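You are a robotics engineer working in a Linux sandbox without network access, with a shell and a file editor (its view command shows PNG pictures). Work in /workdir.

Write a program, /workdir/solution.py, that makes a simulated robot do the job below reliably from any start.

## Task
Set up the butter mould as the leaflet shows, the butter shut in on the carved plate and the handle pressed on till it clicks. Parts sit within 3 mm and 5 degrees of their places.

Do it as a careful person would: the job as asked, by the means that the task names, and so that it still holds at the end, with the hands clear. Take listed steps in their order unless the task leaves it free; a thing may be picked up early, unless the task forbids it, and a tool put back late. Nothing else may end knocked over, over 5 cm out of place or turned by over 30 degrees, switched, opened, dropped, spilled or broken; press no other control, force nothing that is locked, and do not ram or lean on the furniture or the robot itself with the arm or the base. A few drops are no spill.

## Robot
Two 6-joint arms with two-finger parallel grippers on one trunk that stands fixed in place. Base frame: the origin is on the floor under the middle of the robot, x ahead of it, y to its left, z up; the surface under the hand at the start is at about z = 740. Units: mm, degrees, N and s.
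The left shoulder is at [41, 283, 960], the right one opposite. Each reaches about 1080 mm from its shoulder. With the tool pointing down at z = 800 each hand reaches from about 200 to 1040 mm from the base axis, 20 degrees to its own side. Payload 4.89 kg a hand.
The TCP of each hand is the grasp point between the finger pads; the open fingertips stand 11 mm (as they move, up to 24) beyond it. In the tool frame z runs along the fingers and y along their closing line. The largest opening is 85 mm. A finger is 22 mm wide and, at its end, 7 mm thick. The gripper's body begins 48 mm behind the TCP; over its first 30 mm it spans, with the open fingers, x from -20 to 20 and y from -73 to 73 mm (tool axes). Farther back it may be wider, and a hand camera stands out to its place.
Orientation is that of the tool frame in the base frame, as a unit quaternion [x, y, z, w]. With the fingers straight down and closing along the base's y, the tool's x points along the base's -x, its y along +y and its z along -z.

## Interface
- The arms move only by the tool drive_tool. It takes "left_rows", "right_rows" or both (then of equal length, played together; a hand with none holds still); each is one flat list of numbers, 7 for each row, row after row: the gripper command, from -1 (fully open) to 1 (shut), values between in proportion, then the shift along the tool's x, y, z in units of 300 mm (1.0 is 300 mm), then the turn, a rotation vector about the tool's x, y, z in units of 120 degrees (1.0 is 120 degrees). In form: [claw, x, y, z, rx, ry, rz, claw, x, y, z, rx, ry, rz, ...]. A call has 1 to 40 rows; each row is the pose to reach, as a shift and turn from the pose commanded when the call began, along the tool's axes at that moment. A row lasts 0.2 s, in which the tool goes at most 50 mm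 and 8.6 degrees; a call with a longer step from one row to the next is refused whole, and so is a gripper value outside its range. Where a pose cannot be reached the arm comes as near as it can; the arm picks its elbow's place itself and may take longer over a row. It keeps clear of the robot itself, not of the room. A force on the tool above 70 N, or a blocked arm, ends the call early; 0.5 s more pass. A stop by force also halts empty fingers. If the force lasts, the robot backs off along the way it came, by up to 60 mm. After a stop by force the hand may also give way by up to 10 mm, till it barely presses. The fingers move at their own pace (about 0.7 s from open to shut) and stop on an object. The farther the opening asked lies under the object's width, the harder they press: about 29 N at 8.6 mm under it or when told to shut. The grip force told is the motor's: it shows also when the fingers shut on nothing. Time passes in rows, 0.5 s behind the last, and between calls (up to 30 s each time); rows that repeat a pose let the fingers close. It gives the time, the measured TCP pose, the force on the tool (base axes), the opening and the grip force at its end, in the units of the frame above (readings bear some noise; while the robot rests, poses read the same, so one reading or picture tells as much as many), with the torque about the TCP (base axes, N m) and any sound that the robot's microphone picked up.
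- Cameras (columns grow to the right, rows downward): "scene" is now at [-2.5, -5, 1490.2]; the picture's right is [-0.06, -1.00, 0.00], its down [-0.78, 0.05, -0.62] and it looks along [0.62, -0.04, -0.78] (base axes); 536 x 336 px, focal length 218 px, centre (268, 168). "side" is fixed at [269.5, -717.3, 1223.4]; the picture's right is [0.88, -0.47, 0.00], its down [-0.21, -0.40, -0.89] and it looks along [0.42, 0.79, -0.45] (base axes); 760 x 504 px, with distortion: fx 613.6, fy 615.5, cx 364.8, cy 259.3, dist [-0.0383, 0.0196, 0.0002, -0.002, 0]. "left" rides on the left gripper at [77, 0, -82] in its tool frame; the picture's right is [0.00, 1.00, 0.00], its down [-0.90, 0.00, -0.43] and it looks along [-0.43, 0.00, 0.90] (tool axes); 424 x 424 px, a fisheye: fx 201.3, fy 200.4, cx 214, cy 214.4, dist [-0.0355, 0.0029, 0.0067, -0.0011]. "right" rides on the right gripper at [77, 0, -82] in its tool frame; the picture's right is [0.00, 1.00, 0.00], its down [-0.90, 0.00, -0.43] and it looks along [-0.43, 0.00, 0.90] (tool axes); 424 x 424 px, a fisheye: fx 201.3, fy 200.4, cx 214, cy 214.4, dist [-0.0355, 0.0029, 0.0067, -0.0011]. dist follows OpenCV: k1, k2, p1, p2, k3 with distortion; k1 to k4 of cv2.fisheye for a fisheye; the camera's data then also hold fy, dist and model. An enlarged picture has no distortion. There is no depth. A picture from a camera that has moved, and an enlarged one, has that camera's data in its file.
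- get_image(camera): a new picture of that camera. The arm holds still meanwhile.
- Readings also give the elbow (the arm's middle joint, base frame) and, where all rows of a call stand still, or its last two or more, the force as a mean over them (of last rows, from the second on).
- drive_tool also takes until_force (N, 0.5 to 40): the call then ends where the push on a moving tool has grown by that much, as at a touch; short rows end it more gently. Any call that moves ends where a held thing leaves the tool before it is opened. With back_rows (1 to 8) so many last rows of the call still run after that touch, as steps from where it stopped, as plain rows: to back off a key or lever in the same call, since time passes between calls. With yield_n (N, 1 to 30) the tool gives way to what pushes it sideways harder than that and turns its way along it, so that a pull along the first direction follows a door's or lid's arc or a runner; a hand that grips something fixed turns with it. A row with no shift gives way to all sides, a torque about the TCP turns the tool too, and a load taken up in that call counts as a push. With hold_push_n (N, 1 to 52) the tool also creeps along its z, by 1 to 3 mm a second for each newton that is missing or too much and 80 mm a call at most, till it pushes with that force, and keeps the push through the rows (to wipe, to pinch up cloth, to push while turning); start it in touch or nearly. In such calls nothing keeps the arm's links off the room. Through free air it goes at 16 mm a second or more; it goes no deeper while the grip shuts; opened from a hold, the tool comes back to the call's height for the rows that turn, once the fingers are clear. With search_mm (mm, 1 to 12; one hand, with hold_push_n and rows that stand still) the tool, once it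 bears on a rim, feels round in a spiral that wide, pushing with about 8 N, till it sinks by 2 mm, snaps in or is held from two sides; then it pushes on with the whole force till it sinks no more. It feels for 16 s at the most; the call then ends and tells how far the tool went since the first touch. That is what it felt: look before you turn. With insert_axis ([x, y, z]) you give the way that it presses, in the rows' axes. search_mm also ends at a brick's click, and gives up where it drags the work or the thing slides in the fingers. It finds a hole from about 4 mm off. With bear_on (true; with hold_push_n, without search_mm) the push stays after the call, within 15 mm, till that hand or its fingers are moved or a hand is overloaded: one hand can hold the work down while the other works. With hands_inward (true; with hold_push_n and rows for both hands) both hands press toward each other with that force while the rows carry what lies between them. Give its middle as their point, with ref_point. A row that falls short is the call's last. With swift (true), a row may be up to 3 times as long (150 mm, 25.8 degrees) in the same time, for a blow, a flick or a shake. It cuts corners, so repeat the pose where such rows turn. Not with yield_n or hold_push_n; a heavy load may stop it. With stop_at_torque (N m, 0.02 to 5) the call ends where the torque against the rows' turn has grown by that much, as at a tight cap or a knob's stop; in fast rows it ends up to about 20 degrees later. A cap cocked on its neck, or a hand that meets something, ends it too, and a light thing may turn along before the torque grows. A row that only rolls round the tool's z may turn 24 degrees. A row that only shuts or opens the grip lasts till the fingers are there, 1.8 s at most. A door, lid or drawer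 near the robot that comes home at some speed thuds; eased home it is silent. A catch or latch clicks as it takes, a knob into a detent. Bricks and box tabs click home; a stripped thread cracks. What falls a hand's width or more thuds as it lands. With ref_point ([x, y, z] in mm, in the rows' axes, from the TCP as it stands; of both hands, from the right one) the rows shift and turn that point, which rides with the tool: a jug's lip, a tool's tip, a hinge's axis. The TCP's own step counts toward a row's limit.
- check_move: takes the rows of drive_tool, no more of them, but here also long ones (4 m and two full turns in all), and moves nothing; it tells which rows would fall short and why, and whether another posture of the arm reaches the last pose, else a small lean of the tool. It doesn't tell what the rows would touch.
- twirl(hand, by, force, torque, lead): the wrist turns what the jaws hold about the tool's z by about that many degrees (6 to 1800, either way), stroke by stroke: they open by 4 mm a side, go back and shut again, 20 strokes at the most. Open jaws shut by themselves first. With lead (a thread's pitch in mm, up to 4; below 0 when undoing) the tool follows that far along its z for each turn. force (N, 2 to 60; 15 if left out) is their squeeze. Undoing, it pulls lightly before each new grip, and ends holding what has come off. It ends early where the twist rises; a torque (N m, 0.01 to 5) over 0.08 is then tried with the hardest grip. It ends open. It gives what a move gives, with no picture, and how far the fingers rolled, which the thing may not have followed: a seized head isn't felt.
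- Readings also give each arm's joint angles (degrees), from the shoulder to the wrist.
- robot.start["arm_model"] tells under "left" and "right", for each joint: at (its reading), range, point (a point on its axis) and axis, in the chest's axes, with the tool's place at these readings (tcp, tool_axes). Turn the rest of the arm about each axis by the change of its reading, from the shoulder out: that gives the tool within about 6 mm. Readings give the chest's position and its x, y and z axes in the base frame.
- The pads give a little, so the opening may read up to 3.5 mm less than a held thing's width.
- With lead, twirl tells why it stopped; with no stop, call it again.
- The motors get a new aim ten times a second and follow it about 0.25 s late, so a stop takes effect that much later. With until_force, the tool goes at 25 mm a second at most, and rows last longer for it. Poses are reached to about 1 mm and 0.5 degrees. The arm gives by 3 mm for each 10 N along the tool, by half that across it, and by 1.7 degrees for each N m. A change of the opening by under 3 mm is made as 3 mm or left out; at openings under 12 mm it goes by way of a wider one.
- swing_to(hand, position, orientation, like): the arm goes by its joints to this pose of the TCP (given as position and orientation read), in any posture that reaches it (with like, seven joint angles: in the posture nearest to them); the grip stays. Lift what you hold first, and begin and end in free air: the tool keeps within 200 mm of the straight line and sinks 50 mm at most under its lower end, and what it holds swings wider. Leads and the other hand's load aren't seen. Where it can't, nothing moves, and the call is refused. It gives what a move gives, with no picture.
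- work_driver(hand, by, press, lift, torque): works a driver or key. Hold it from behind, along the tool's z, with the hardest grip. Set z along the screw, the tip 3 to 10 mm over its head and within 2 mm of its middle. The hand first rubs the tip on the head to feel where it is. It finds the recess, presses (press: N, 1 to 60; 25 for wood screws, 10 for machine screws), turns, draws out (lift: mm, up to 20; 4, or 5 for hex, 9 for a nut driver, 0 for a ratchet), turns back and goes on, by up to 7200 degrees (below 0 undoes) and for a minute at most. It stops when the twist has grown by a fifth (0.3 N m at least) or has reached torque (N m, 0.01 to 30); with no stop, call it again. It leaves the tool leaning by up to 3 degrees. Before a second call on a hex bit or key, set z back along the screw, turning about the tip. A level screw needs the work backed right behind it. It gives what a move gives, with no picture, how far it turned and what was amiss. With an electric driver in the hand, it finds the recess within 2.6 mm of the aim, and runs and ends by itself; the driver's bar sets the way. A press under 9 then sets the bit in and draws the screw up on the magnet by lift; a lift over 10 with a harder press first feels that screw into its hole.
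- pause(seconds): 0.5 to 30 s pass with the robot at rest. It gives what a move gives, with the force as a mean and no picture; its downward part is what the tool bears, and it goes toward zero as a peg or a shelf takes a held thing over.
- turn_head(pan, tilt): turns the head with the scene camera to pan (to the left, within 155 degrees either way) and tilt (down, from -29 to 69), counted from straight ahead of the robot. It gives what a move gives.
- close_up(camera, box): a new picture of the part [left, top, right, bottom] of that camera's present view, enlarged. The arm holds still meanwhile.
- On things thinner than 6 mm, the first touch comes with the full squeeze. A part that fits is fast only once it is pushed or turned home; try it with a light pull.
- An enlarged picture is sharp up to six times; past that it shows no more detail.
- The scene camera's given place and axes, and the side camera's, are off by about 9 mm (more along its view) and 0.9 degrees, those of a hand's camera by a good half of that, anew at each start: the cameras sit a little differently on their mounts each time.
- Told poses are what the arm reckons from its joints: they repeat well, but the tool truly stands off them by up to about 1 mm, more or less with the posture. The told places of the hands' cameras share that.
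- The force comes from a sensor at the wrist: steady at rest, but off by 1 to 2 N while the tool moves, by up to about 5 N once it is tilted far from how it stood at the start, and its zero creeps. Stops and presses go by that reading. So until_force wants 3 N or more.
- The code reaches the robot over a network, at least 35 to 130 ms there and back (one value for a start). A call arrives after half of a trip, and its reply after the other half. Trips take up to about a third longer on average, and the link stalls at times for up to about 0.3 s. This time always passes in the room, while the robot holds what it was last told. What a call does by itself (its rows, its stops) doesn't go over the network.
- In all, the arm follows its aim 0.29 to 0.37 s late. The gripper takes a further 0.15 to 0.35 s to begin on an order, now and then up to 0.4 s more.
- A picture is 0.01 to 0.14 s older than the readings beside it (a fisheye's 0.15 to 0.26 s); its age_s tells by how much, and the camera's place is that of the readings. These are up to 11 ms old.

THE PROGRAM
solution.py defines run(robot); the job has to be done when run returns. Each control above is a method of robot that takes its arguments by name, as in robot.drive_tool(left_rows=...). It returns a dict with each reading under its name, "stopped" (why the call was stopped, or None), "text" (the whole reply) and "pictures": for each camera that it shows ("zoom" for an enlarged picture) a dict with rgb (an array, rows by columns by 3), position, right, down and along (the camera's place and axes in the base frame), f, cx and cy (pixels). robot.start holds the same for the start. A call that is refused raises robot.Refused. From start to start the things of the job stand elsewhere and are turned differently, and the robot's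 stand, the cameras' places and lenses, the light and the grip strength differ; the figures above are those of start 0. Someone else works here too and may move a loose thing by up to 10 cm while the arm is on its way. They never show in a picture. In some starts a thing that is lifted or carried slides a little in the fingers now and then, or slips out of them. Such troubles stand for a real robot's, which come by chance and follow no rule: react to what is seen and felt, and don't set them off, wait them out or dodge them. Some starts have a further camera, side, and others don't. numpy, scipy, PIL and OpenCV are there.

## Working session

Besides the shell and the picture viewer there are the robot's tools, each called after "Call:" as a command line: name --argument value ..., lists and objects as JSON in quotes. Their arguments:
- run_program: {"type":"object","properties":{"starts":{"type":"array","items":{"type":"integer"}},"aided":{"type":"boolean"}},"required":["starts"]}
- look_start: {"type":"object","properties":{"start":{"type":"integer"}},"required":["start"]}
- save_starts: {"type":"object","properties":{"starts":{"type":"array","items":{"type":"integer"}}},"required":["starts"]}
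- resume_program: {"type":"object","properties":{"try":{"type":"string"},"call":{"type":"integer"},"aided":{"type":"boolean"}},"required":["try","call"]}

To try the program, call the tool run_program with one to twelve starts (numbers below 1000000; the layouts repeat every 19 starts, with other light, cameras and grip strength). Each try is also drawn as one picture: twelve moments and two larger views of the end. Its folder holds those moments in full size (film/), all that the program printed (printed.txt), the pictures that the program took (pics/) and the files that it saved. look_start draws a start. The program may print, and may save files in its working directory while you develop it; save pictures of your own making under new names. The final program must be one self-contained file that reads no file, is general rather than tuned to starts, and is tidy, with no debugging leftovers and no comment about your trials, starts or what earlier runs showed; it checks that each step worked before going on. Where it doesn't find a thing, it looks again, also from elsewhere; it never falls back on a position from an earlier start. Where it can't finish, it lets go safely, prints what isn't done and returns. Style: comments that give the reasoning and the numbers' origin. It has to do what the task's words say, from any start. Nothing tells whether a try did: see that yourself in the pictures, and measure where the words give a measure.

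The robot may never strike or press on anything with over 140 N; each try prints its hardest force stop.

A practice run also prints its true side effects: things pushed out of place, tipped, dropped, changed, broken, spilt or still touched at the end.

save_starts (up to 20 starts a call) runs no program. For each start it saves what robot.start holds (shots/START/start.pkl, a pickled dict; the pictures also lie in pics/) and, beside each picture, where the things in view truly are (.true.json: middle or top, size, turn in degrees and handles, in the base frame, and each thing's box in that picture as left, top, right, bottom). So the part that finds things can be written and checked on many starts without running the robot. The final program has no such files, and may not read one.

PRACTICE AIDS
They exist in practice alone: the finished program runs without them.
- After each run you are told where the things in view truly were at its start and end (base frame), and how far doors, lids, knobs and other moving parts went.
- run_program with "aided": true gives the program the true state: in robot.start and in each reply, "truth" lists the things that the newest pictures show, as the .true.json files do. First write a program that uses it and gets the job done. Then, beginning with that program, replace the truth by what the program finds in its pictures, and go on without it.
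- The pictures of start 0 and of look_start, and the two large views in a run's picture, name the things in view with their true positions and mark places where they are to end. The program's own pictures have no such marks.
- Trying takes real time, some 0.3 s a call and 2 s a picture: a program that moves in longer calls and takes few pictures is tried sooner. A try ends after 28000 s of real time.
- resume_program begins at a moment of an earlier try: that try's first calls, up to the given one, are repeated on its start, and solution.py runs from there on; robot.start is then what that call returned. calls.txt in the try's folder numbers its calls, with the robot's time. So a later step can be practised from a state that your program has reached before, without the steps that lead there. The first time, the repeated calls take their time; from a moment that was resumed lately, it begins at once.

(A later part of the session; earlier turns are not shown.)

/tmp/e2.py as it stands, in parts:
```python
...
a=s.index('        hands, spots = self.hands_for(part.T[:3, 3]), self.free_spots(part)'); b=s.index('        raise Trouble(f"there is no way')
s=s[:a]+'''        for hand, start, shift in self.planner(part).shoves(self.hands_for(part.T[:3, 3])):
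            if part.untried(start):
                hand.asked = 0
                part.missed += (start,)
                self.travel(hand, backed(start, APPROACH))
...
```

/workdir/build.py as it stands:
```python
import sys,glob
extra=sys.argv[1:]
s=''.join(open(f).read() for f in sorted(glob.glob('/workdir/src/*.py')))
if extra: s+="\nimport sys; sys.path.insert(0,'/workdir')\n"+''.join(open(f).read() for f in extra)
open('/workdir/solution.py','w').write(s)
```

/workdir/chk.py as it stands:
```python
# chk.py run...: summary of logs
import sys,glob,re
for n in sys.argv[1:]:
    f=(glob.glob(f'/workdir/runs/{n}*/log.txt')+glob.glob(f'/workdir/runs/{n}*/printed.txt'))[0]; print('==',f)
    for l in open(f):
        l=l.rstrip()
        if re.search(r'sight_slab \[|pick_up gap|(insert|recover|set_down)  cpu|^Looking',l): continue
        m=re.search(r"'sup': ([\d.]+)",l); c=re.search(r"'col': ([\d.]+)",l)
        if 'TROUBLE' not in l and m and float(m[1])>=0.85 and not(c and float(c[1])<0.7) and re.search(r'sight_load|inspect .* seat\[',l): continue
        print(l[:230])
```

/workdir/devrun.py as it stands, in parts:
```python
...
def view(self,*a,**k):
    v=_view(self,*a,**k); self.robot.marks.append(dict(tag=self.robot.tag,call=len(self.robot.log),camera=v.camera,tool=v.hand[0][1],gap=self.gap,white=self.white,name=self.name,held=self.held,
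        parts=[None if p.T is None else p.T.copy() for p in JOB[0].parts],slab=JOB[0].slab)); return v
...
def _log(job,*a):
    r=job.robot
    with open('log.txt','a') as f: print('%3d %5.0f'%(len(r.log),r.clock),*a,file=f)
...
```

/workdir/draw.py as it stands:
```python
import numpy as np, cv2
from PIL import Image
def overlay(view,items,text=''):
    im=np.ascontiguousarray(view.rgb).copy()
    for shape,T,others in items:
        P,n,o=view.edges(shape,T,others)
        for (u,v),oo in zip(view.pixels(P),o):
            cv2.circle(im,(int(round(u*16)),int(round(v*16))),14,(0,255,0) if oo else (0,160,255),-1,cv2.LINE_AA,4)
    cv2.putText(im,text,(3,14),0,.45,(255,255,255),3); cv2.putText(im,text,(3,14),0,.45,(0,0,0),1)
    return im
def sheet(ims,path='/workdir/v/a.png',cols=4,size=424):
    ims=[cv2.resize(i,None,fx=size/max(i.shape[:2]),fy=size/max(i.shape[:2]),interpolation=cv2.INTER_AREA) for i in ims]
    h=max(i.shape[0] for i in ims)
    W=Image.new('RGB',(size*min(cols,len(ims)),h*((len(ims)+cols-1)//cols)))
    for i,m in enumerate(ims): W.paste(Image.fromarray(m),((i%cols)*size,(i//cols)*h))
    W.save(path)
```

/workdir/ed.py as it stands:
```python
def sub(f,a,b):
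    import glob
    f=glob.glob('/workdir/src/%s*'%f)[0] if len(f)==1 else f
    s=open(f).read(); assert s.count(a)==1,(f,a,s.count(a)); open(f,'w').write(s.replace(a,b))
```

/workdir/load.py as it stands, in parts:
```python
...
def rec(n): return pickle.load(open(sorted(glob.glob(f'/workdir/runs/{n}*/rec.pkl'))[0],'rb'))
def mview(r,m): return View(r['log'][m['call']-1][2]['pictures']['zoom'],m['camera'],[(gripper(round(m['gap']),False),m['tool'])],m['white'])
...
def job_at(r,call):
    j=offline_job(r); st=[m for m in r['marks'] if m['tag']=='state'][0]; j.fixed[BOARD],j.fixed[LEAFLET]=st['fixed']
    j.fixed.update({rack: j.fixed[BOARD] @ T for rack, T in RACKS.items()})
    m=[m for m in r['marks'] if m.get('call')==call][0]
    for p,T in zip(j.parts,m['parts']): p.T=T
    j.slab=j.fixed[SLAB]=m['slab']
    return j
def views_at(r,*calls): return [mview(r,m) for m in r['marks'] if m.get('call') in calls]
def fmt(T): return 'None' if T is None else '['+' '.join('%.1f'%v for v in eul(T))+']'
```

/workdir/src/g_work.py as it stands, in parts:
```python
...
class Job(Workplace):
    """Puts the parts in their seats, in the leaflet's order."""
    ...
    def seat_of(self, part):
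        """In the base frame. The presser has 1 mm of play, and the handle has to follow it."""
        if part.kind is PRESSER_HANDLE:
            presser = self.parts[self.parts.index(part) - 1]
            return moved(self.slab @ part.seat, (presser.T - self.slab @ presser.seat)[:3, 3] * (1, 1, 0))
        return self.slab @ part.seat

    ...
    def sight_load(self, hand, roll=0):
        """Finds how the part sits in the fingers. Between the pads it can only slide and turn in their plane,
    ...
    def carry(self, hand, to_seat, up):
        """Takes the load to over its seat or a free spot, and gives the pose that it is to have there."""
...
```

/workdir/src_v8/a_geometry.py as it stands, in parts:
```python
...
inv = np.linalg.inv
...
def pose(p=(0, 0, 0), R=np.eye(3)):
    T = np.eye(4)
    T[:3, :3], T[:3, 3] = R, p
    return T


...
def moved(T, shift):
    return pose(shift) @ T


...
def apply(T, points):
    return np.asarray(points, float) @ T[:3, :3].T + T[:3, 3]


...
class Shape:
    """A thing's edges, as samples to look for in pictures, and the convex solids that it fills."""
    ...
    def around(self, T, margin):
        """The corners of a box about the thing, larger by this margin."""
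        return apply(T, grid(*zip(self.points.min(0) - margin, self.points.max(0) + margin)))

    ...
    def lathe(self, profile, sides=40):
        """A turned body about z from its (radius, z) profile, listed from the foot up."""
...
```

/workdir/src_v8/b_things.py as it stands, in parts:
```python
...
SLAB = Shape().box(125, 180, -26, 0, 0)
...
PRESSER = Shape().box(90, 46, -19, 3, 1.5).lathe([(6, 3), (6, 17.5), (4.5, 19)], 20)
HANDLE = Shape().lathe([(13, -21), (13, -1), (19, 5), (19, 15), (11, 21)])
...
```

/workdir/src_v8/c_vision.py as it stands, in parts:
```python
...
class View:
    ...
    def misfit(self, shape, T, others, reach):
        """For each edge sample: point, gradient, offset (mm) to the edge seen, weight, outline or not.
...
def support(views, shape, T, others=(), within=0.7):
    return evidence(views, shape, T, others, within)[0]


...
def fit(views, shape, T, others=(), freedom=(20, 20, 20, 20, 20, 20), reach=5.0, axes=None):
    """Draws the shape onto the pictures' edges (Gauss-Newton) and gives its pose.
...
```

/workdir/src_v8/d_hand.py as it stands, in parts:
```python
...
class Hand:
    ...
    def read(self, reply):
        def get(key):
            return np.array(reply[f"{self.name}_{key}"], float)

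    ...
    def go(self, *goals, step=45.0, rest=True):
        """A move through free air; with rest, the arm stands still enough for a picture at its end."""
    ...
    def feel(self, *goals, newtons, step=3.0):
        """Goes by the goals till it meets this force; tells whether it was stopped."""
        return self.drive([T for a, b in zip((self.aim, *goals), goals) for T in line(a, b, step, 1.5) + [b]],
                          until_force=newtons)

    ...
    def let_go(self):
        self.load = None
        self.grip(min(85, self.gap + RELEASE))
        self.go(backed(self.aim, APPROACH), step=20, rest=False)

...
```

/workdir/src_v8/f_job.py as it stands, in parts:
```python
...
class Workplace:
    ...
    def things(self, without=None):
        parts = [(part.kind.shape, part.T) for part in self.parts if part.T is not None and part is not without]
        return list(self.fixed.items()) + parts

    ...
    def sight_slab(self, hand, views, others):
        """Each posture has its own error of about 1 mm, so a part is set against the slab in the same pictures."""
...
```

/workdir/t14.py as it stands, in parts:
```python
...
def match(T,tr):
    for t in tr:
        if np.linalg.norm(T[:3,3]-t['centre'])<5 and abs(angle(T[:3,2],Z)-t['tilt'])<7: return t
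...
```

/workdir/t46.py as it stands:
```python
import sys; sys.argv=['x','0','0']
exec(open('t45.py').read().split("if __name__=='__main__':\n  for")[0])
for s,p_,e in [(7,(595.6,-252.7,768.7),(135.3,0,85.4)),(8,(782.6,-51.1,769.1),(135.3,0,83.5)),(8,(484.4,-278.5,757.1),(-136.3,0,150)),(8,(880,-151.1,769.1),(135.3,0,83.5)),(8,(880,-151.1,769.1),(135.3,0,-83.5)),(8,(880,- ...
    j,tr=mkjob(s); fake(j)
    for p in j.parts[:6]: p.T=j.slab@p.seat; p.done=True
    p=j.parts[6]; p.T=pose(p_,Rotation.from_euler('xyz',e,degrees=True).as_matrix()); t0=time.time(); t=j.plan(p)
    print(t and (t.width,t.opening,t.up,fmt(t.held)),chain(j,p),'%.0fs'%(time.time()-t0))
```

```bash
cd /workdir && cat > t49.py <<'EOF'
from load import *
import re
data=[]
for n in ['039_start109','039_start113','039_start100','039_start103','039_start98','038_start84','038_start89']:
    r=rec(n)
    L=open(glob.glob(f'runs/{n}/log.txt')[0]).read().split('\n')
    for l in L:
        m=re.match(r' *(\d+) +\d+ inspect handle True \[(.*?)\]',l)
        if m:
            c=int(m[1]); e=[float(x) for x in m[2].split()]
            T=pose(e[:3],Rotation.from_euler('xyz',e[3:],degrees=True).as_matrix())
            ms=[k for k in r['marks'] if k.get('call') and c-4<k['call']<=c and k['tag'].endswith('inspect')]
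            data.append(([mview(r,k) for k in ms],T))
    del r
print(len(data),[len(d[0]) for d in data])
pickle.dump([([(v.lens,v.camera,v.hand[0][1],v.white) for v in vs],T) for vs,T in data],open('/tmp/handle.pkl','wb'))
def cost(p,show=False):
    S=Shape().lathe([(p[0],-21),(p[0],p[1]),(19,p[2]),(19,p[3]),(p[4],21)])
    tot=0;n=0
    for vs,T in data:
        U=fit(vs,S,T,(),reach=2)
        for v in vs:
            _,_,o,w,ol=v.misfit(S,U,(),1.5)
            tot+=(w*np.exp(-(o/0.4)**2)).sum(); n+=len(o)
    return tot/n
p=[13,-1,5,15,11]
print(p,cost(p))
for it in range(2):
  for i in (4,3,2,1,0):
    res=[]
    for d in (-2,-1.5,-1,-.5,0,.5,1,1.5,2):
        q=list(p);q[i]+=d/(1+it); res.append((cost(q),q))
    print(i,' '.join('%.3f'%c for c,_ in res)); p=max(res)[1]
  print(p)
EOF
python3 t49.py
```

```text
17 [2, 2, 2, 2, 2, 2, 2, 2, 2, 2, 2, 2, 2, 2, 2, 2, 2]
[13, -1, 5, 15, 11] 0.6047823210881619
4 0.544 0.557 0.568 0.584 0.605 0.646 0.688 0.627 0.591
3 0.559 0.577 0.615 0.656 0.688 0.662 0.621 0.588 0.554
2 0.701 0.733 0.770 0.733 0.688 0.671 0.661 0.657 0.654
1 0.782 0.780 0.778 0.774 0.770 0.769 0.764 0.764 0.762
0 0.612 0.618 0.632 0.713 0.782 0.685 0.614 0.579 0.591
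[13.0, -3.0, 4.0, 15.0, 12.0]
4 0.689 0.706 0.731 0.765 0.782 0.753 0.710 0.682 0.669
3 0.706 0.724 0.751 0.776 0.782 0.762 0.728 0.697 0.677
2 0.703 0.718 0.739 0.765 0.782 0.776 0.751 0.730 0.713
1 0.764 0.771 0.775 0.780 0.782 0.782 0.780 0.777 0.778
0 0.632 0.666 0.713 0.765 0.782 0.742 0.685 0.638 0.614
[13.0, -3.0, 4.0, 15.0, 12.0]
```

```bash
cd /workdir && PYTHONPATH=. python3 - <<'EOF'
from ed import sub
sub('b','lathe([(13, -21), (13, -1), (19, 5), (19, 15), (11, 21)])','lathe([(13, -21), (13, -3), (19, 4), (19, 15), (12, 21)])')
EOF
cat > t50.py <<'EOF'
from load import *
for n,calls in (('039_start109',(273,276,280,283,287,336,339,343,400,403)),('039_start113',(301,304,308,311,364,367,371))):
  r=rec(n)
  for c in calls:
    j=job_at(r,c); v=views_at(r,c)[0]
    m=[m for m in r['marks'] if m.get('call')==c][0]
    h=j.parts[7]; pres=j.parts[6]; tool=m['tool']
    T=fit([v],HANDLE,tool@m['held'],j.things(h),(5,.7,5,1,6,1),3,tool[:3,:3])
    T=fit([v],HANDLE,T,j.things(h),(5,.7,5,1,6,1),3,tool[:3,:3])
    h.T=T
    P=fit([v],PRESSER,pres.T,j.things(pres),(3,3,0.3,0.5,0.5,2),4)
    foot=apply(T,(0,0,-19)); peg=apply(P,(0,0,19))
    print(c,m['name'],'held',fmt(m['held']),'->',fmt(inv(tool)@T),round(support([v],HANDLE,T,j.things(h)),2),'foot-peg',foot-peg, 'presser shift',(P-pres.T)[:2,3])
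EOF
python3 t50.py
```

```text
273 left held [2.2 0.2 21.9 179.9 19.7 180.0] -> [0.1 0.3 22.8 180.0 26.2 180.0] 1.0 foot-peg [ 2.64 -1.25 22.45] presser shift [1.74 0.54]
276 left held [1.8 0.3 22.1 179.8 20.1 179.9] -> [0.0 0.2 22.8 179.8 26.4 179.9] 1.0 foot-peg [ 2.57 -0.    8.21] presser shift [1.01 0.2 ]
280 left held [1.8 0.3 22.1 179.8 20.1 179.9] -> [0.1 0.2 22.8 179.9 25.8 179.9] 1.0 foot-peg [1.95 0.08 1.  ] presser shift [1.45 0.6 ]
283 left held [1.7 0.3 22.2 179.7 20.0 179.9] -> [0.1 0.3 22.8 179.9 25.9 179.9] 1.0 foot-peg [ 2.19 -0.08  8.17] presser shift [1.37 0.22]
287 left held [1.7 0.3 22.1 179.7 20.1 179.8] -> [0.2 0.2 22.8 179.9 25.7 179.9] 1.0 foot-peg [ 3.08 -0.16  0.34] presser shift [ 0.4  -0.14]
336 left held [0.5 0.5 15.5 -179.6 5.0 180.0] -> [0.1 0.4 15.6 -179.2 3.9 180.0] 0.96 foot-peg [-1.99 -0.63 24.75] presser shift [1.66 0.75]
339 left held [0.6 0.5 15.3 -179.5 5.0 180.0] -> [0.2 0.4 15.6 -179.2 3.8 180.0] 0.98 foot-peg [ 0.28 -0.63  8.89] presser shift [-0.42  0.54]
343 left held [0.6 0.5 15.3 -179.5 4.9 180.0] -> [0.2 0.4 15.5 -179.2 3.8 180.0] 0.95 foot-peg [-1.48 -0.44  0.04] presser shift [1.83 0.53]
400 right held [-0.0 0.4 16.8 179.8 -4.5 0.0] -> [-0.1 0.3 16.5 179.4 -3.6 0.0] 0.93 foot-peg [ 0.49 -0.17 25.46] presser shift [-0.66  0.37]
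403 right held [0.4 0.4 16.2 179.8 -4.5 0.0] -> [-0.1 0.3 16.5 179.4 -3.6 0.0] 0.99 foot-peg [-0.04 -1.2   9.22] presser shift [-0.18  1.16]
301 left held [9.3 0.3 21.6 179.9 28.7 0.0] -> [8.9 0.3 22.3 180.0 30.5 0.0] 1.0 foot-peg [ 0.36  0.5  24.88] presser shift [-0.18  0.34]
304 left held [9.5 0.3 21.4 180.0 28.6 0.0] -> [8.9 0.3 22.3 179.9 30.5 0.1] 0.99 foot-peg [-0.13 -0.15  8.28] presser shift [0.06 0.46]
308 left held [9.6 0.3 21.2 179.9 27.7 0.0] -> [8.8 0.3 22.4 180.0 30.5 0.0] 1.0 foot-peg [-0.69  0.08 -1.79] presser shift [0.2  0.01]
311 left held [9.4 0.3 21.6 179.9 27.9 0.0] -> [8.9 0.3 22.4 180.0 30.6 0.0] 1.0 foot-peg [-0.18 -0.14  8.91] presser shift [0.61 0.49]
364 left held [0.6 0.1 16.3 179.7 5.2 -180.0] -> [0.2 0.2 16.4 179.3 3.9 -180.0] 0.93 foot-peg [-1.09 -1.63 24.66] presser shift [0.34 0.88]
367 left held [0.7 0.1 16.1 179.5 5.2 180.0] -> [0.2 0.2 16.4 179.3 3.9 180.0] 0.92 foot-peg [-1.01 -0.61  8.69] presser shift [0.44 0.68]
371 left held [0.7 0.2 16.1 179.4 5.2 180.0] -> [0.3 0.2 16.4 179.3 3.8 180.0] 0.92 foot-peg [-1.15 -0.06 -1.26] presser shift [0.85 0.2 ]
```

```bash
cd /workdir && cat > exp10.py <<'EOF'
LIMIT=12
_insert=Job.insert
OFFS=[(0,0),(1,0),(0,1.5),(-2,0),(0,-2.5),(1.5,1.5),(-1,-1),(3,0)]
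def insert2(self,hand,up):
    part,kind=hand.load,hand.load.kind
    if not kind.round or not OFFS: return _insert(self,hand,up)
    off=OFFS.pop(0)
    way_round = inv(self.seat_of(part)) @ self.carry(hand, True, up)
    def sight():
        self.sight_load(hand)
        self.sight_slab(hand, [hand.view(SLAB.around(self.slab, 6))], self.things())
        return self.seat_of(part) @ way_round @ inv(hand.held)
    place=sight()
    hand.go(moved(place,22*Z),step=15)
    place=moved(sight(),(*off,0))
    hand.feel(moved(place,19*Z),moved(place,-2.5*Z),newtons=4)
    sight()
    _log(self,'OFFSET',off,'stopped at',(part.T-self.seat_of(part))[:3,3],hand.reply[hand.name+'_force'])
    part.T=self.seat_of(part)@way_round
    hand.let_go()
Job.insert=insert2
_in=Job.in_seat
def in_seat2(self,part,higher=0.):
    ok=_in(self,part,higher)
    if part.kind.round and not any(h.load for h in self.hands):
        _log(self,'RESULT',ok,fmt(inv(self.seat_of(part))@part.T))
        if OFFS: return False
    return ok
Job.in_seat=in_seat2
EOF
python3 build.py devrun.py exp10.py
```

```text
(no output)
```

Call:
run_program --starts '[0,50,53,68]'

```text
start 0: the program ran to its end; ended at 864 s after 476 calls; force stops 0; side effects: none; picture: runs/040_start0/film.png
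truly, at the start (base frame, mm): carved plate middle [576.0, -236.0, 761.0], turned -107.0 degrees; long mould side middle [545.0, 150.0, 786.0], turned -90.0 degrees; short mould end middle [670.0, 150.0, 780.0], turned -90.0 degrees; long mould side middle [605.0, 150.0, 786.0], turned -90.0 degrees; short mould end middle [730.0, 150.0, 780.0], turned -90.0 degrees; cold butter pat middle [447.0, -267.0, 757.0], turned -90.0 degrees; mould presser middle [728.0, -9.0, 771.0], turned -129.0 degrees; presser handle middle [693.0, -252.0, 773.0], turned -82.0 degrees; grooved marble slab middle [585.0, -50.0, 765.0], turned -90.0 degrees; butter board middle [635.0, -50.0, 752.0], turned -90.0 degrees
truly, at the end (base frame, mm): carved plate middle [586.0, -50.0, 779.0], turned -90.0 degrees; long mould side middle [556.0, -50.0, 800.0], turned -90.0 degrees; short mould end middle [585.0, -101.0, 806.0], turned -180.0 degrees; long mould side middle [614.0, -50.0, 800.0], turned -90.0 degrees; short mould end middle [585.0, 1.0, 806.0], turned 0.0 degrees; cold butter pat middle [584.0, -49.0, 805.0], turned -90.0 degrees; mould presser middle [585.0, -51.0, 841.0], turned -90.0 degrees; presser handle middle [585.0, -51.0, 865.0], turned -80.0 degrees
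truly, parts that move: linen top drawer slides from 0 (shut) to 230 (open) mm: 0 at the start, 0 to 0 on the way, 0 at the end
Looking again, as the presser is no longer where it was.
Looking again, as the presser is no longer where it was.
The mould is set up and the handle has clicked.

start 50: the program ran to its end; ended at 947 s after 516 calls; force stops 0; side effects: none; picture: runs/040_start50/film.png
truly, at the start (base frame, mm): carved plate middle [631.0, -181.0, 761.0], turned 66.0 degrees; long mould side middle [645.0, 250.0, 786.0], turned -90.0 degrees; short mould end middle [770.0, 250.0, 780.0], turned -90.0 degrees; long mould side middle [705.0, 250.0, 786.0], turned -90.0 degrees; short mould end middle [830.0, 250.0, 780.0], turned -90.0 degrees; cold butter pat middle [731.0, -138.0, 769.0], turned 12.0 degrees; mould presser middle [853.0, -156.0, 771.0], turned -29.0 degrees; presser handle middle [572.0, 182.0, 761.0], turned -140.0 degrees; butter board middle [735.0, 50.0, 752.0], turned -90.0 degrees; grooved marble slab middle [685.0, 50.0, 765.0], turned -90.0 degrees
truly, at the end (base frame, mm): carved plate middle [685.0, 50.0, 779.0], turned 90.0 degrees; long mould side middle [656.0, 50.0, 800.0], turned -90.0 degrees; short mould end middle [685.0, -2.0, 806.0], turned -180.0 degrees; long mould side middle [714.0, 50.0, 800.0], turned -90.0 degrees; short mould end middle [685.0, 101.0, 806.0], turned 0.0 degrees; cold butter pat middle [684.0, 50.0, 805.0], turned 90.0 degrees; mould presser middle [685.0, 49.0, 841.0], turned -90.0 degrees; presser handle middle [685.0, 49.0, 865.0], turned -142.0 degrees
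truly, parts that move: linen top drawer slides from 0 (shut) to 230 (open) mm: 0 at the start, 0 to 0 on the way, 0 at the end
Looking again, as the carved plate slipped out of the fingers.
Looking again, as the butter slipped out of the fingers.
Looking again, as the presser slipped out of the fingers.
The mould is set up and the handle has clicked.

start 53: the program ran to its end; ended at 1147 s after 588 calls; force stops 0; side effects: none; picture: runs/040_start53/film.png
truly, at the start (base frame, mm): carved plate middle [507.0, -316.0, 761.0], turned 46.0 degrees; long mould side middle [545.0, 150.0, 786.0], turned -90.0 degrees; short mould end middle [670.0, 150.0, 780.0], turned -90.0 degrees; long mould side middle [605.0, 150.0, 786.0], turned -90.0 degrees; short mould end middle [730.0, 150.0, 780.0], turned -90.0 degrees; cold butter pat middle [617.0, -297.0, 769.0], turned 52.0 degrees; mould presser middle [553.0, -194.0, 771.0], turned -164.0 degrees; presser handle middle [763.0, -153.0, 773.0], turned -117.0 degrees; grooved marble slab middle [585.0, -50.0, 765.0], turned -90.0 degrees; butter board middle [635.0, -50.0, 752.0], turned -90.0 degrees
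truly, at the end (base frame, mm): carved plate middle [585.0, -49.0, 779.0], turned 90.0 degrees; long mould side middle [556.0, -50.0, 800.0], turned -90.0 degrees; short mould end middle [585.0, -101.0, 806.0], turned 0.0 degrees; long mould side middle [614.0, -50.0, 800.0], turned -90.0 degrees; short mould end middle [585.0, 1.0, 806.0], turned -180.0 degrees; cold butter pat middle [584.0, -49.0, 805.0], turned 90.0 degrees; mould presser middle [585.0, -50.0, 841.0], turned -90.0 degrees; presser handle middle [585.0, -50.0, 865.0], turned -144.0 degrees
truly, parts that move: linen top drawer slides from 0 (shut) to 230 (open) mm: 0 at the start, 0 to 0 on the way, 0 at the end; linen second drawer slides from 0 (shut) to 230 (open) mm: -0 at the start, -0 to -0 on the way, -0 at the end
Looking again, as the long side slipped out of the fingers.
Looking again, as the short end slipped out of the fingers.
Looking again, as the butter slipped out of the fingers.
Looking again, as the butter slipped out of the fingers.
The mould is set up and the handle has clicked.

start 68: the program ran to its end; ended at 759 s after 453 calls; force stops 0; side effects: none; picture: runs/040_start68/film.png
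truly, at the start (base frame, mm): carved plate middle [594.0, -232.0, 761.0], turned -18.0 degrees; long mould side middle [595.0, 250.0, 786.0], turned -90.0 degrees; short mould end middle [720.0, 250.0, 780.0], turned -90.0 degrees; long mould side middle [655.0, 250.0, 786.0], turned -90.0 degrees; short mould end middle [780.0, 250.0, 780.0], turned -90.0 degrees; cold butter pat middle [730.0, -100.0, 769.0], turned 170.0 degrees; mould presser middle [758.0, -214.0, 771.0], turned 28.0 degrees; presser handle middle [826.0, -47.0, 773.0], turned -34.0 degrees; grooved marble slab middle [635.0, 50.0, 765.0], turned -90.0 degrees; butter board middle [685.0, 50.0, 752.0], turned -90.0 degrees
truly, at the end (base frame, mm): carved plate middle [635.0, 50.0, 779.0], turned -90.0 degrees; long mould side middle [606.0, 50.0, 800.0], turned -90.0 degrees; short mould end middle [635.0, -1.0, 806.0], turned 180.0 degrees; long mould side middle [664.0, 50.0, 800.0], turned -90.0 degrees; short mould end middle [635.0, 102.0, 806.0], turned 180.0 degrees; cold butter pat middle [636.0, 52.0, 805.0], turned 90.0 degrees; mould presser middle [636.0, 51.0, 841.0], turned 90.0 degrees; presser handle middle [636.0, 51.0, 865.0], turned -34.0 degrees
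truly, parts that move: linen top drawer slides from 0 (shut) to 230 (open) mm: 0 at the start, 0 to 0 on the way, 0 at the end; linen second drawer slides from 0 (shut) to 230 (open) mm: -0 at the start, -0 to -0 on the way, -0 at the end
The mould is set up and the handle has clicked.
```

```bash
cd /workdir; for s in 0 50 53 68; do echo == $s; grep -E "OFFSET|RESULT" runs/040_start$s/log.txt | cut -c11-150; done; python3 chk.py 040_start0 | grep -i -A1 presser | cut -c1-220 | head -30;  python3 chk.py 039_start103 | grep -i presser | cut -c1-220 | head -30
```

```text
== 0
RESULT False [107.6 -201.3 -91.6 0.0 0.3 143.2]
OFFSET (0, 0) stopped at [0.3  0.51 1.36] [0.5, 0.6, 0.9]
RESULT True [-1.3 0.3 1.4 0.0 0.4 132.9]
OFFSET (1, 0) stopped at [0.83 0.34 1.36] [0.1, 0.5, 0.9]
RESULT True [-1.0 0.3 1.6 0.0 0.1 145.9]
OFFSET (0, 1.5) stopped at [ 0.23  1.08 12.29] [0.0, 0.6, -0.4]
RESULT True [-1.5 0.8 1.5 0.0 0.3 127.8]
OFFSET (-2, 0) stopped at [-1.53  0.3  12.23] [0.3, 0.4, -0.4]
RESULT True [-2.0 0.6 1.4 0.1 0.2 112.4]
OFFSET (0, -2.5) stopped at [-0.35 -2.34 15.1 ] [-0.2, 0.1, 0.3]
RESULT True [-2.8 0.9 1.7 0.0 0.4 144.3]
OFFSET (1.5, 1.5) stopped at [ 1.55  1.18 13.78] [-0.2, 0.3, 1.4]
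RESULT True [-1.9 1.1 1.4 0.0 0.4 133.0]
OFFSET (-1, -1) stopped at [-1.06 -0.52 11.62] [0.1, 0.2, -0.1]
RESULT False [-2.7 -0.7 1.4 0.1 0.2 119.8]
OFFSET (3, 0) stopped at [ 2.92 -0.11 15.34] [0.2, 0.3, 0.7]
RESULT True [-2.5 -0.1 1.5 0.0 0.6 150.0]
RESULT True [-0.0 -0.1 0.1 0.1 0.0 149.8]
== 50
RESULT False [-113.8 132.4 -104.0 0.0 0.2 122.6]
OFFSET (0, 0) stopped at [0.28 0.01 0.8 ] [-0.3, -1.1, 1.3]
RESULT True [0.1 -0.1 1.1 0.0 0.1 127.6]
OFFSET (1, 0) stopped at [0.92 0.11 0.7 ] [0.0, -0.9, 1.3]
RESULT True [1.0 0.1 0.9 0.1 0.1 73.5]
OFFSET (0, 1.5) stopped at [-0.28  1.18  1.25] [0.6, -0.1, 0.6]
RESULT True [-0.3 1.1 1.2 0.1 0.2 112.2]
OFFSET (-2, 0) stopped at [-1.71  0.07 12.  ] [0.6, -0.5, -0.9]
RESULT True [-1.6 0.0 1.1 0.1 0.1 83.6]
OFFSET (0, -2.5) stopped at [-0.55 -2.39 14.3 ] [-0.1, -0.9, 0.4]
RESULT True [-2.6 0.4 1.1 0.1 0.2 74.9]
OFFSET (1.5, 1.5) stopped at [ 1.16  1.24 14.53] [0.4, -0.5, -0.6]
RESULT True [-1.8 0.0 1.3 0.1 0.3 118.7]
OFFSET (-1, -1) stopped at [-0.76 -0.99 12.38] [0.0, 0.0, -0.3]
RESULT True [-1.3 0.0 1.2 0.1 0.4 97.3]
OFFSET (3, 0) stopped at [ 2.7  -0.15 15.65] [-0.3, 0.2, -0.2]
RESULT True [-1.0 -0.2 1.2 0.1 0.1 112.1]
RESULT True [-0.5 0.2 -0.4 -0.1 0.1 112.0]
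== 53
RESULT False [178.8 -102.5 -91.9 0.0 0.3 19.4]
OFFSET (0, 0) stopped at [0.01 0.61 1.1 ] [1.4, 0.4, 1.8]
RESULT True [0.1 0.5 1.2 0.0 0.2 0.9]
OFFSET (1, 0) stopped at [ 1.25  0.08 12.16] [0.8, 0.4, -0.6]
RESULT True [1.2 0.3 1.3 0.0 0.3 34.3]
OFFSET (0, 1.5) stopped at [ 0.22  1.22 11.53] [0.7, 0.5, -1.2]
RESULT True [-0.2 1.4 1.2 0.0 0.2 8.6]
OFFSET (-2, 0) stopped at [-1.84  0.52 13.29] [0.9, 0.7, -0.8]
RESULT True [0.2 1.0 1.2 0.0 0.3 23.5]
OFFSET (0, -2.5) stopped at [ 0.04 -2.99 15.87] [0.9, 0.9, -0.6]
RESULT False [-45.8 -125.6 -95.5 0.2 76.4 99.9]
RESULT False [-20.9 -199.0 -91.7 -0.0 0.3 -16.8]
OFFSET (1.5, 1.5) stopped at [ 1.15  1.18 12.95] [1.3, 0.2, -1.5]
RESULT True [0.6 1.3 1.2 0.0 0.3 22.6]
OFFSET (-1, -1) stopped at [-0.85 -0.54 13.  ] [1.9, -0.1, -0.9]
RESULT True [0.1 0.0 1.2 0.0 0.3 18.4]
OFFSET (3, 0) stopped at [ 3.24  0.03 14.4 ] [1.1, 0.3, 0.0]
RESULT True [0.2 -0.1 1.2 -0.0 0.3 -3.0]
RESULT True [-0.1 0.3 -0.3 -0.0 0.2 -3.1]
== 68
RESULT False [191.6 -97.2 -92.3 0.0 0.2 39.5]
OFFSET (0, 0) stopped at [0.5  0.54 1.22] [-0.2, -0.5, 1.8]
RESULT True [-0.1 0.6 1.3 0.1 0.2 91.2]
OFFSET (1, 0) stopped at [1.21 0.09 0.67] [-0.2, -0.2, 3.1]
RESULT True [0.9 0.1 1.5 0.0 0.1 141.6]
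OFFSET (0, 1.5) stopped at [ 0.14  1.58 11.98] [-0.2, -0.6, 0.7]
RESULT True [0.8 1.4 1.3 0.0 0.3 59.5]
OFFSET (-2, 0) stopped at [-1.7   0.12 13.24] [-0.1, -0.5, 0.7]
RESULT True [-1.3 1.0 1.3 0.0 0.1 162.7]
OFFSET (0, -2.5) stopped at [-0.15 -2.35 15.13] [-0.6, -0.9, 0.9]
RESULT True [-0.4 0.9 1.4 0.1 0.2 62.9]
OFFSET (1.5, 1.5) stopped at [ 1.14  1.5  11.98] [-0.5, -0.3, 0.2]
RESULT True [0.7 1.2 1.4 0.1 0.2 117.1]
OFFSET (-1, -1) stopped at [-1.15 -1.02 14.6 ] [0.1, -0.3, 1.3]
RESULT True [0.8 1.4 1.5 0.0 0.3 131.0]
OFFSET (3, 0) stopped at [ 3.25 -0.02 14.01] [-0.3, -0.6, 2.1]
RESULT True [0.9 1.4 1.2 0.1 0.2 65.9]
RESULT True [1.7 1.5 -0.2 -0.0 0.1 66.0]
 35    68 take_stock board [49.7 0.2 -38.1 -0.0 0.0 -0.1] leaflet [269.7 -33.1 -38.0 0.0 0.0 4.0] carved plate[575.9 -236.5 760.2 -0.6 0.1 73.1] butter[446.7 -267.3 756.8 0.5 -0.9 -90.5] presser[728.1 -9.4 770.7 0.4 -0.2
 39   104 inspect carved plate True [575.4 -236.2 761.3 -0.0 0.4 73.1] {'sup': 1.0, 'col': 0.99, 'rgb': '0.31 0.37 -0.42 -0.30 -0.80 -0.60'} cpu 0
--
221   442 inspect presser True [728.0 -9.3 770.8 0.4 0.5 51.4] {'sup': 0.98, 'col': 1.0, 'rgb': '0.17 0.24 -0.37 -0.30 -0.51 -0.21'} cpu 0
222   442 plan right seat=True up=[0. 0. 1.] roll=0 w=46 open=70 lean=1 yaw=51 held=[0.0 0.0 13.6 180.0 0.0 180.0] cpu 4
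224   448 pick_up TROUBLE the presser is no longer where it was {'sup': 0.16, 'col': 0.19, 'rgb': '0.18 0.24 -0.19 -0.13 -1.32 -1.06'}
230   460 search presser[748.6 7.7 840.0 51.9 -26.4 109.1] cpu 9
230   460 inspect presser True [748.6 7.7 840.0 51.9 -26.4 109.1] {'sup': 0.75, 'col': 1.0, 'rgb': '0.16 0.19 -0.35 -0.31 -0.46 -0.31'} cpu 10
232   475 plan left seat=False up=[0. 0. 1.] roll=-8 w=46 open=79 lean=37 yaw=-43 held=[-0.0 -0.0 14.4 -170.1 35.6 5.8] cpu 2
234   479 pick_up TROUBLE the presser is no longer where it was {'sup': 0.18, 'col': 0.71, 'rgb': '0.20 0.27 -0.41 -0.19 -1.36 -0.30'}
242   494 search presser[717.4 -98.3 771.6 -0.1 -0.2 48.5] cpu 7
249   517 inspect presser True [717.4 -98.7 770.8 0.3 0.3 48.7] {'sup': 0.97, 'col': 0.99, 'rgb': '0.17 0.25 -0.40 -0.30 -0.55 -0.26'} cpu 1
250   517 plan right seat=True up=[0. 0. 1.] roll=0 w=46 open=70 lean=0 yaw=49 held=[0.0 0.0 13.6 180.0 0.0 180.0] cpu 3
 35    67 take_stock board [50.4 0.1 -38.0 0.0 -0.0 -0.2] leaflet [254.0 -3.0 -38.0 -0.0 0.0 0.0] carved plate[601.2 -254.8 759.6 -0.2 0.5 136.6] butter[828.6 -104.0 767.7 -0.8 0.6 52.4] presser[821.9 30.6 769.7 -0.3 -0.
221   424 inspect presser True [821.1 31.0 770.4 -0.4 -0.1 13.5] {'sup': 1.0, 'col': 1.0, 'rgb': '0.15 0.22 -0.35 -0.28 -0.42 -0.19'} cpu 0
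224   429 pick_up TROUBLE the presser is no longer where it was {'sup': 0.04, 'col': 0.01, 'rgb': '0.10 0.18 -0.11 -0.04 -1.19 -0.90'}
230   439 search presser[854.5 19.5 830.1 51.4 -1.0 90.5] cpu 7
230   439 inspect presser True [854.5 19.5 830.1 51.4 -1.0 90.5] {'sup': 0.71, 'col': 1.0, 'rgb': '0.17 0.20 -0.34 -0.30 -0.53 -0.32'} cpu 8
233   454 pick_up TROUBLE the presser is no longer where it was {'sup': 0.21, 'col': 0.68, 'rgb': '0.11 0.18 -0.29 -0.06 -0.84 -0.38'}
243   477 search presser[825.5 -33.5 771.3 0.5 0.0 18.2] [695.7 -53.0 845.8 8.4 -5.0 89.5] cpu 8
249   499 inspect presser True [825.2 -33.2 770.5 0.3 0.4 18.0] {'sup': 0.98, 'col': 0.98, 'rgb': '0.16 0.24 -0.37 -0.28 -0.60 -0.28'} cpu 1
```

```bash
cd /workdir && grep -h "astray" runs/03[4-9]*/log.txt runs/040*/log.txt | python3 -c "
import sys,re,numpy as np
R=[]
for l in sys.stdin:
    m=re.findall(r'seat\[(.*?)\]',l)
    if len(m)==8: R.append([[float(x) for x in a.split()[:3]] for a in m])
R=np.array(R); np.set_printoptions(precision=1,suppress=True,linewidth=200)
print(len(R)); print(np.linalg.norm(R[...,:2],axis=2).max(0)); print(np.sort(np.linalg.norm(R[:,7,:2],axis=1))); print(np.sort(np.linalg.norm(R[:,6,:2],axis=1)))"; grep -n "grip\[\|\.grips\|grasps(" src/*.py t12.py t42.py t45.py t46.py t34.py
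```

```text
23
[1.  0.7 1.  1.  1.2 4.5 1.3 1.7]
[0.2 0.3 0.3 0.3 0.4 0.4 0.4 0.5 0.6 0.6 0.6 0.6 0.6 0.7 0.9 0.9 0.9 1.  1.  1.  1.  1.2 1.7]
[0.1 0.1 0.2 0.3 0.4 0.5 0.5 0.5 0.5 0.5 0.6 0.7 0.7 0.8 0.8 0.8 0.8 0.8 0.8 1.  1.1 1.2 1.3]
src/b_things.py:65:        self.grips, self.entry, self.fall = grips, entry, fall
src/e_plan.py:65:def grasps(kind, grip):
src/e_plan.py:150:        variants = [(self.T @ pose(R=spin), 0, grip) for grip in kind.grips
src/e_plan.py:155:            variants += [(self.T, roll, grip) for grip in kind.grips for roll in (-16, -8, 8, 16)]
src/e_plan.py:157:            tools, poor = grasps(kind, grip)
src/e_plan.py:159:            tools = tools @ pose((0, 0, grip[1] / 2 * np.sin(np.radians(abs(roll)))))
src/e_plan.py:165:                lowest = local[:, 3] + (local[:, :3] @ gripper(grip[1]).hull.T).min(1)
src/e_plan.py:172:            for to_seat, up, extra in self.aims(T[2, :3], grip[0] % 90, roll):
src/e_plan.py:176:                found += [(cost[i], T, tools[i], grip[1], roll, to_seat, up) for i in np.flatnonzero(usable)]
```

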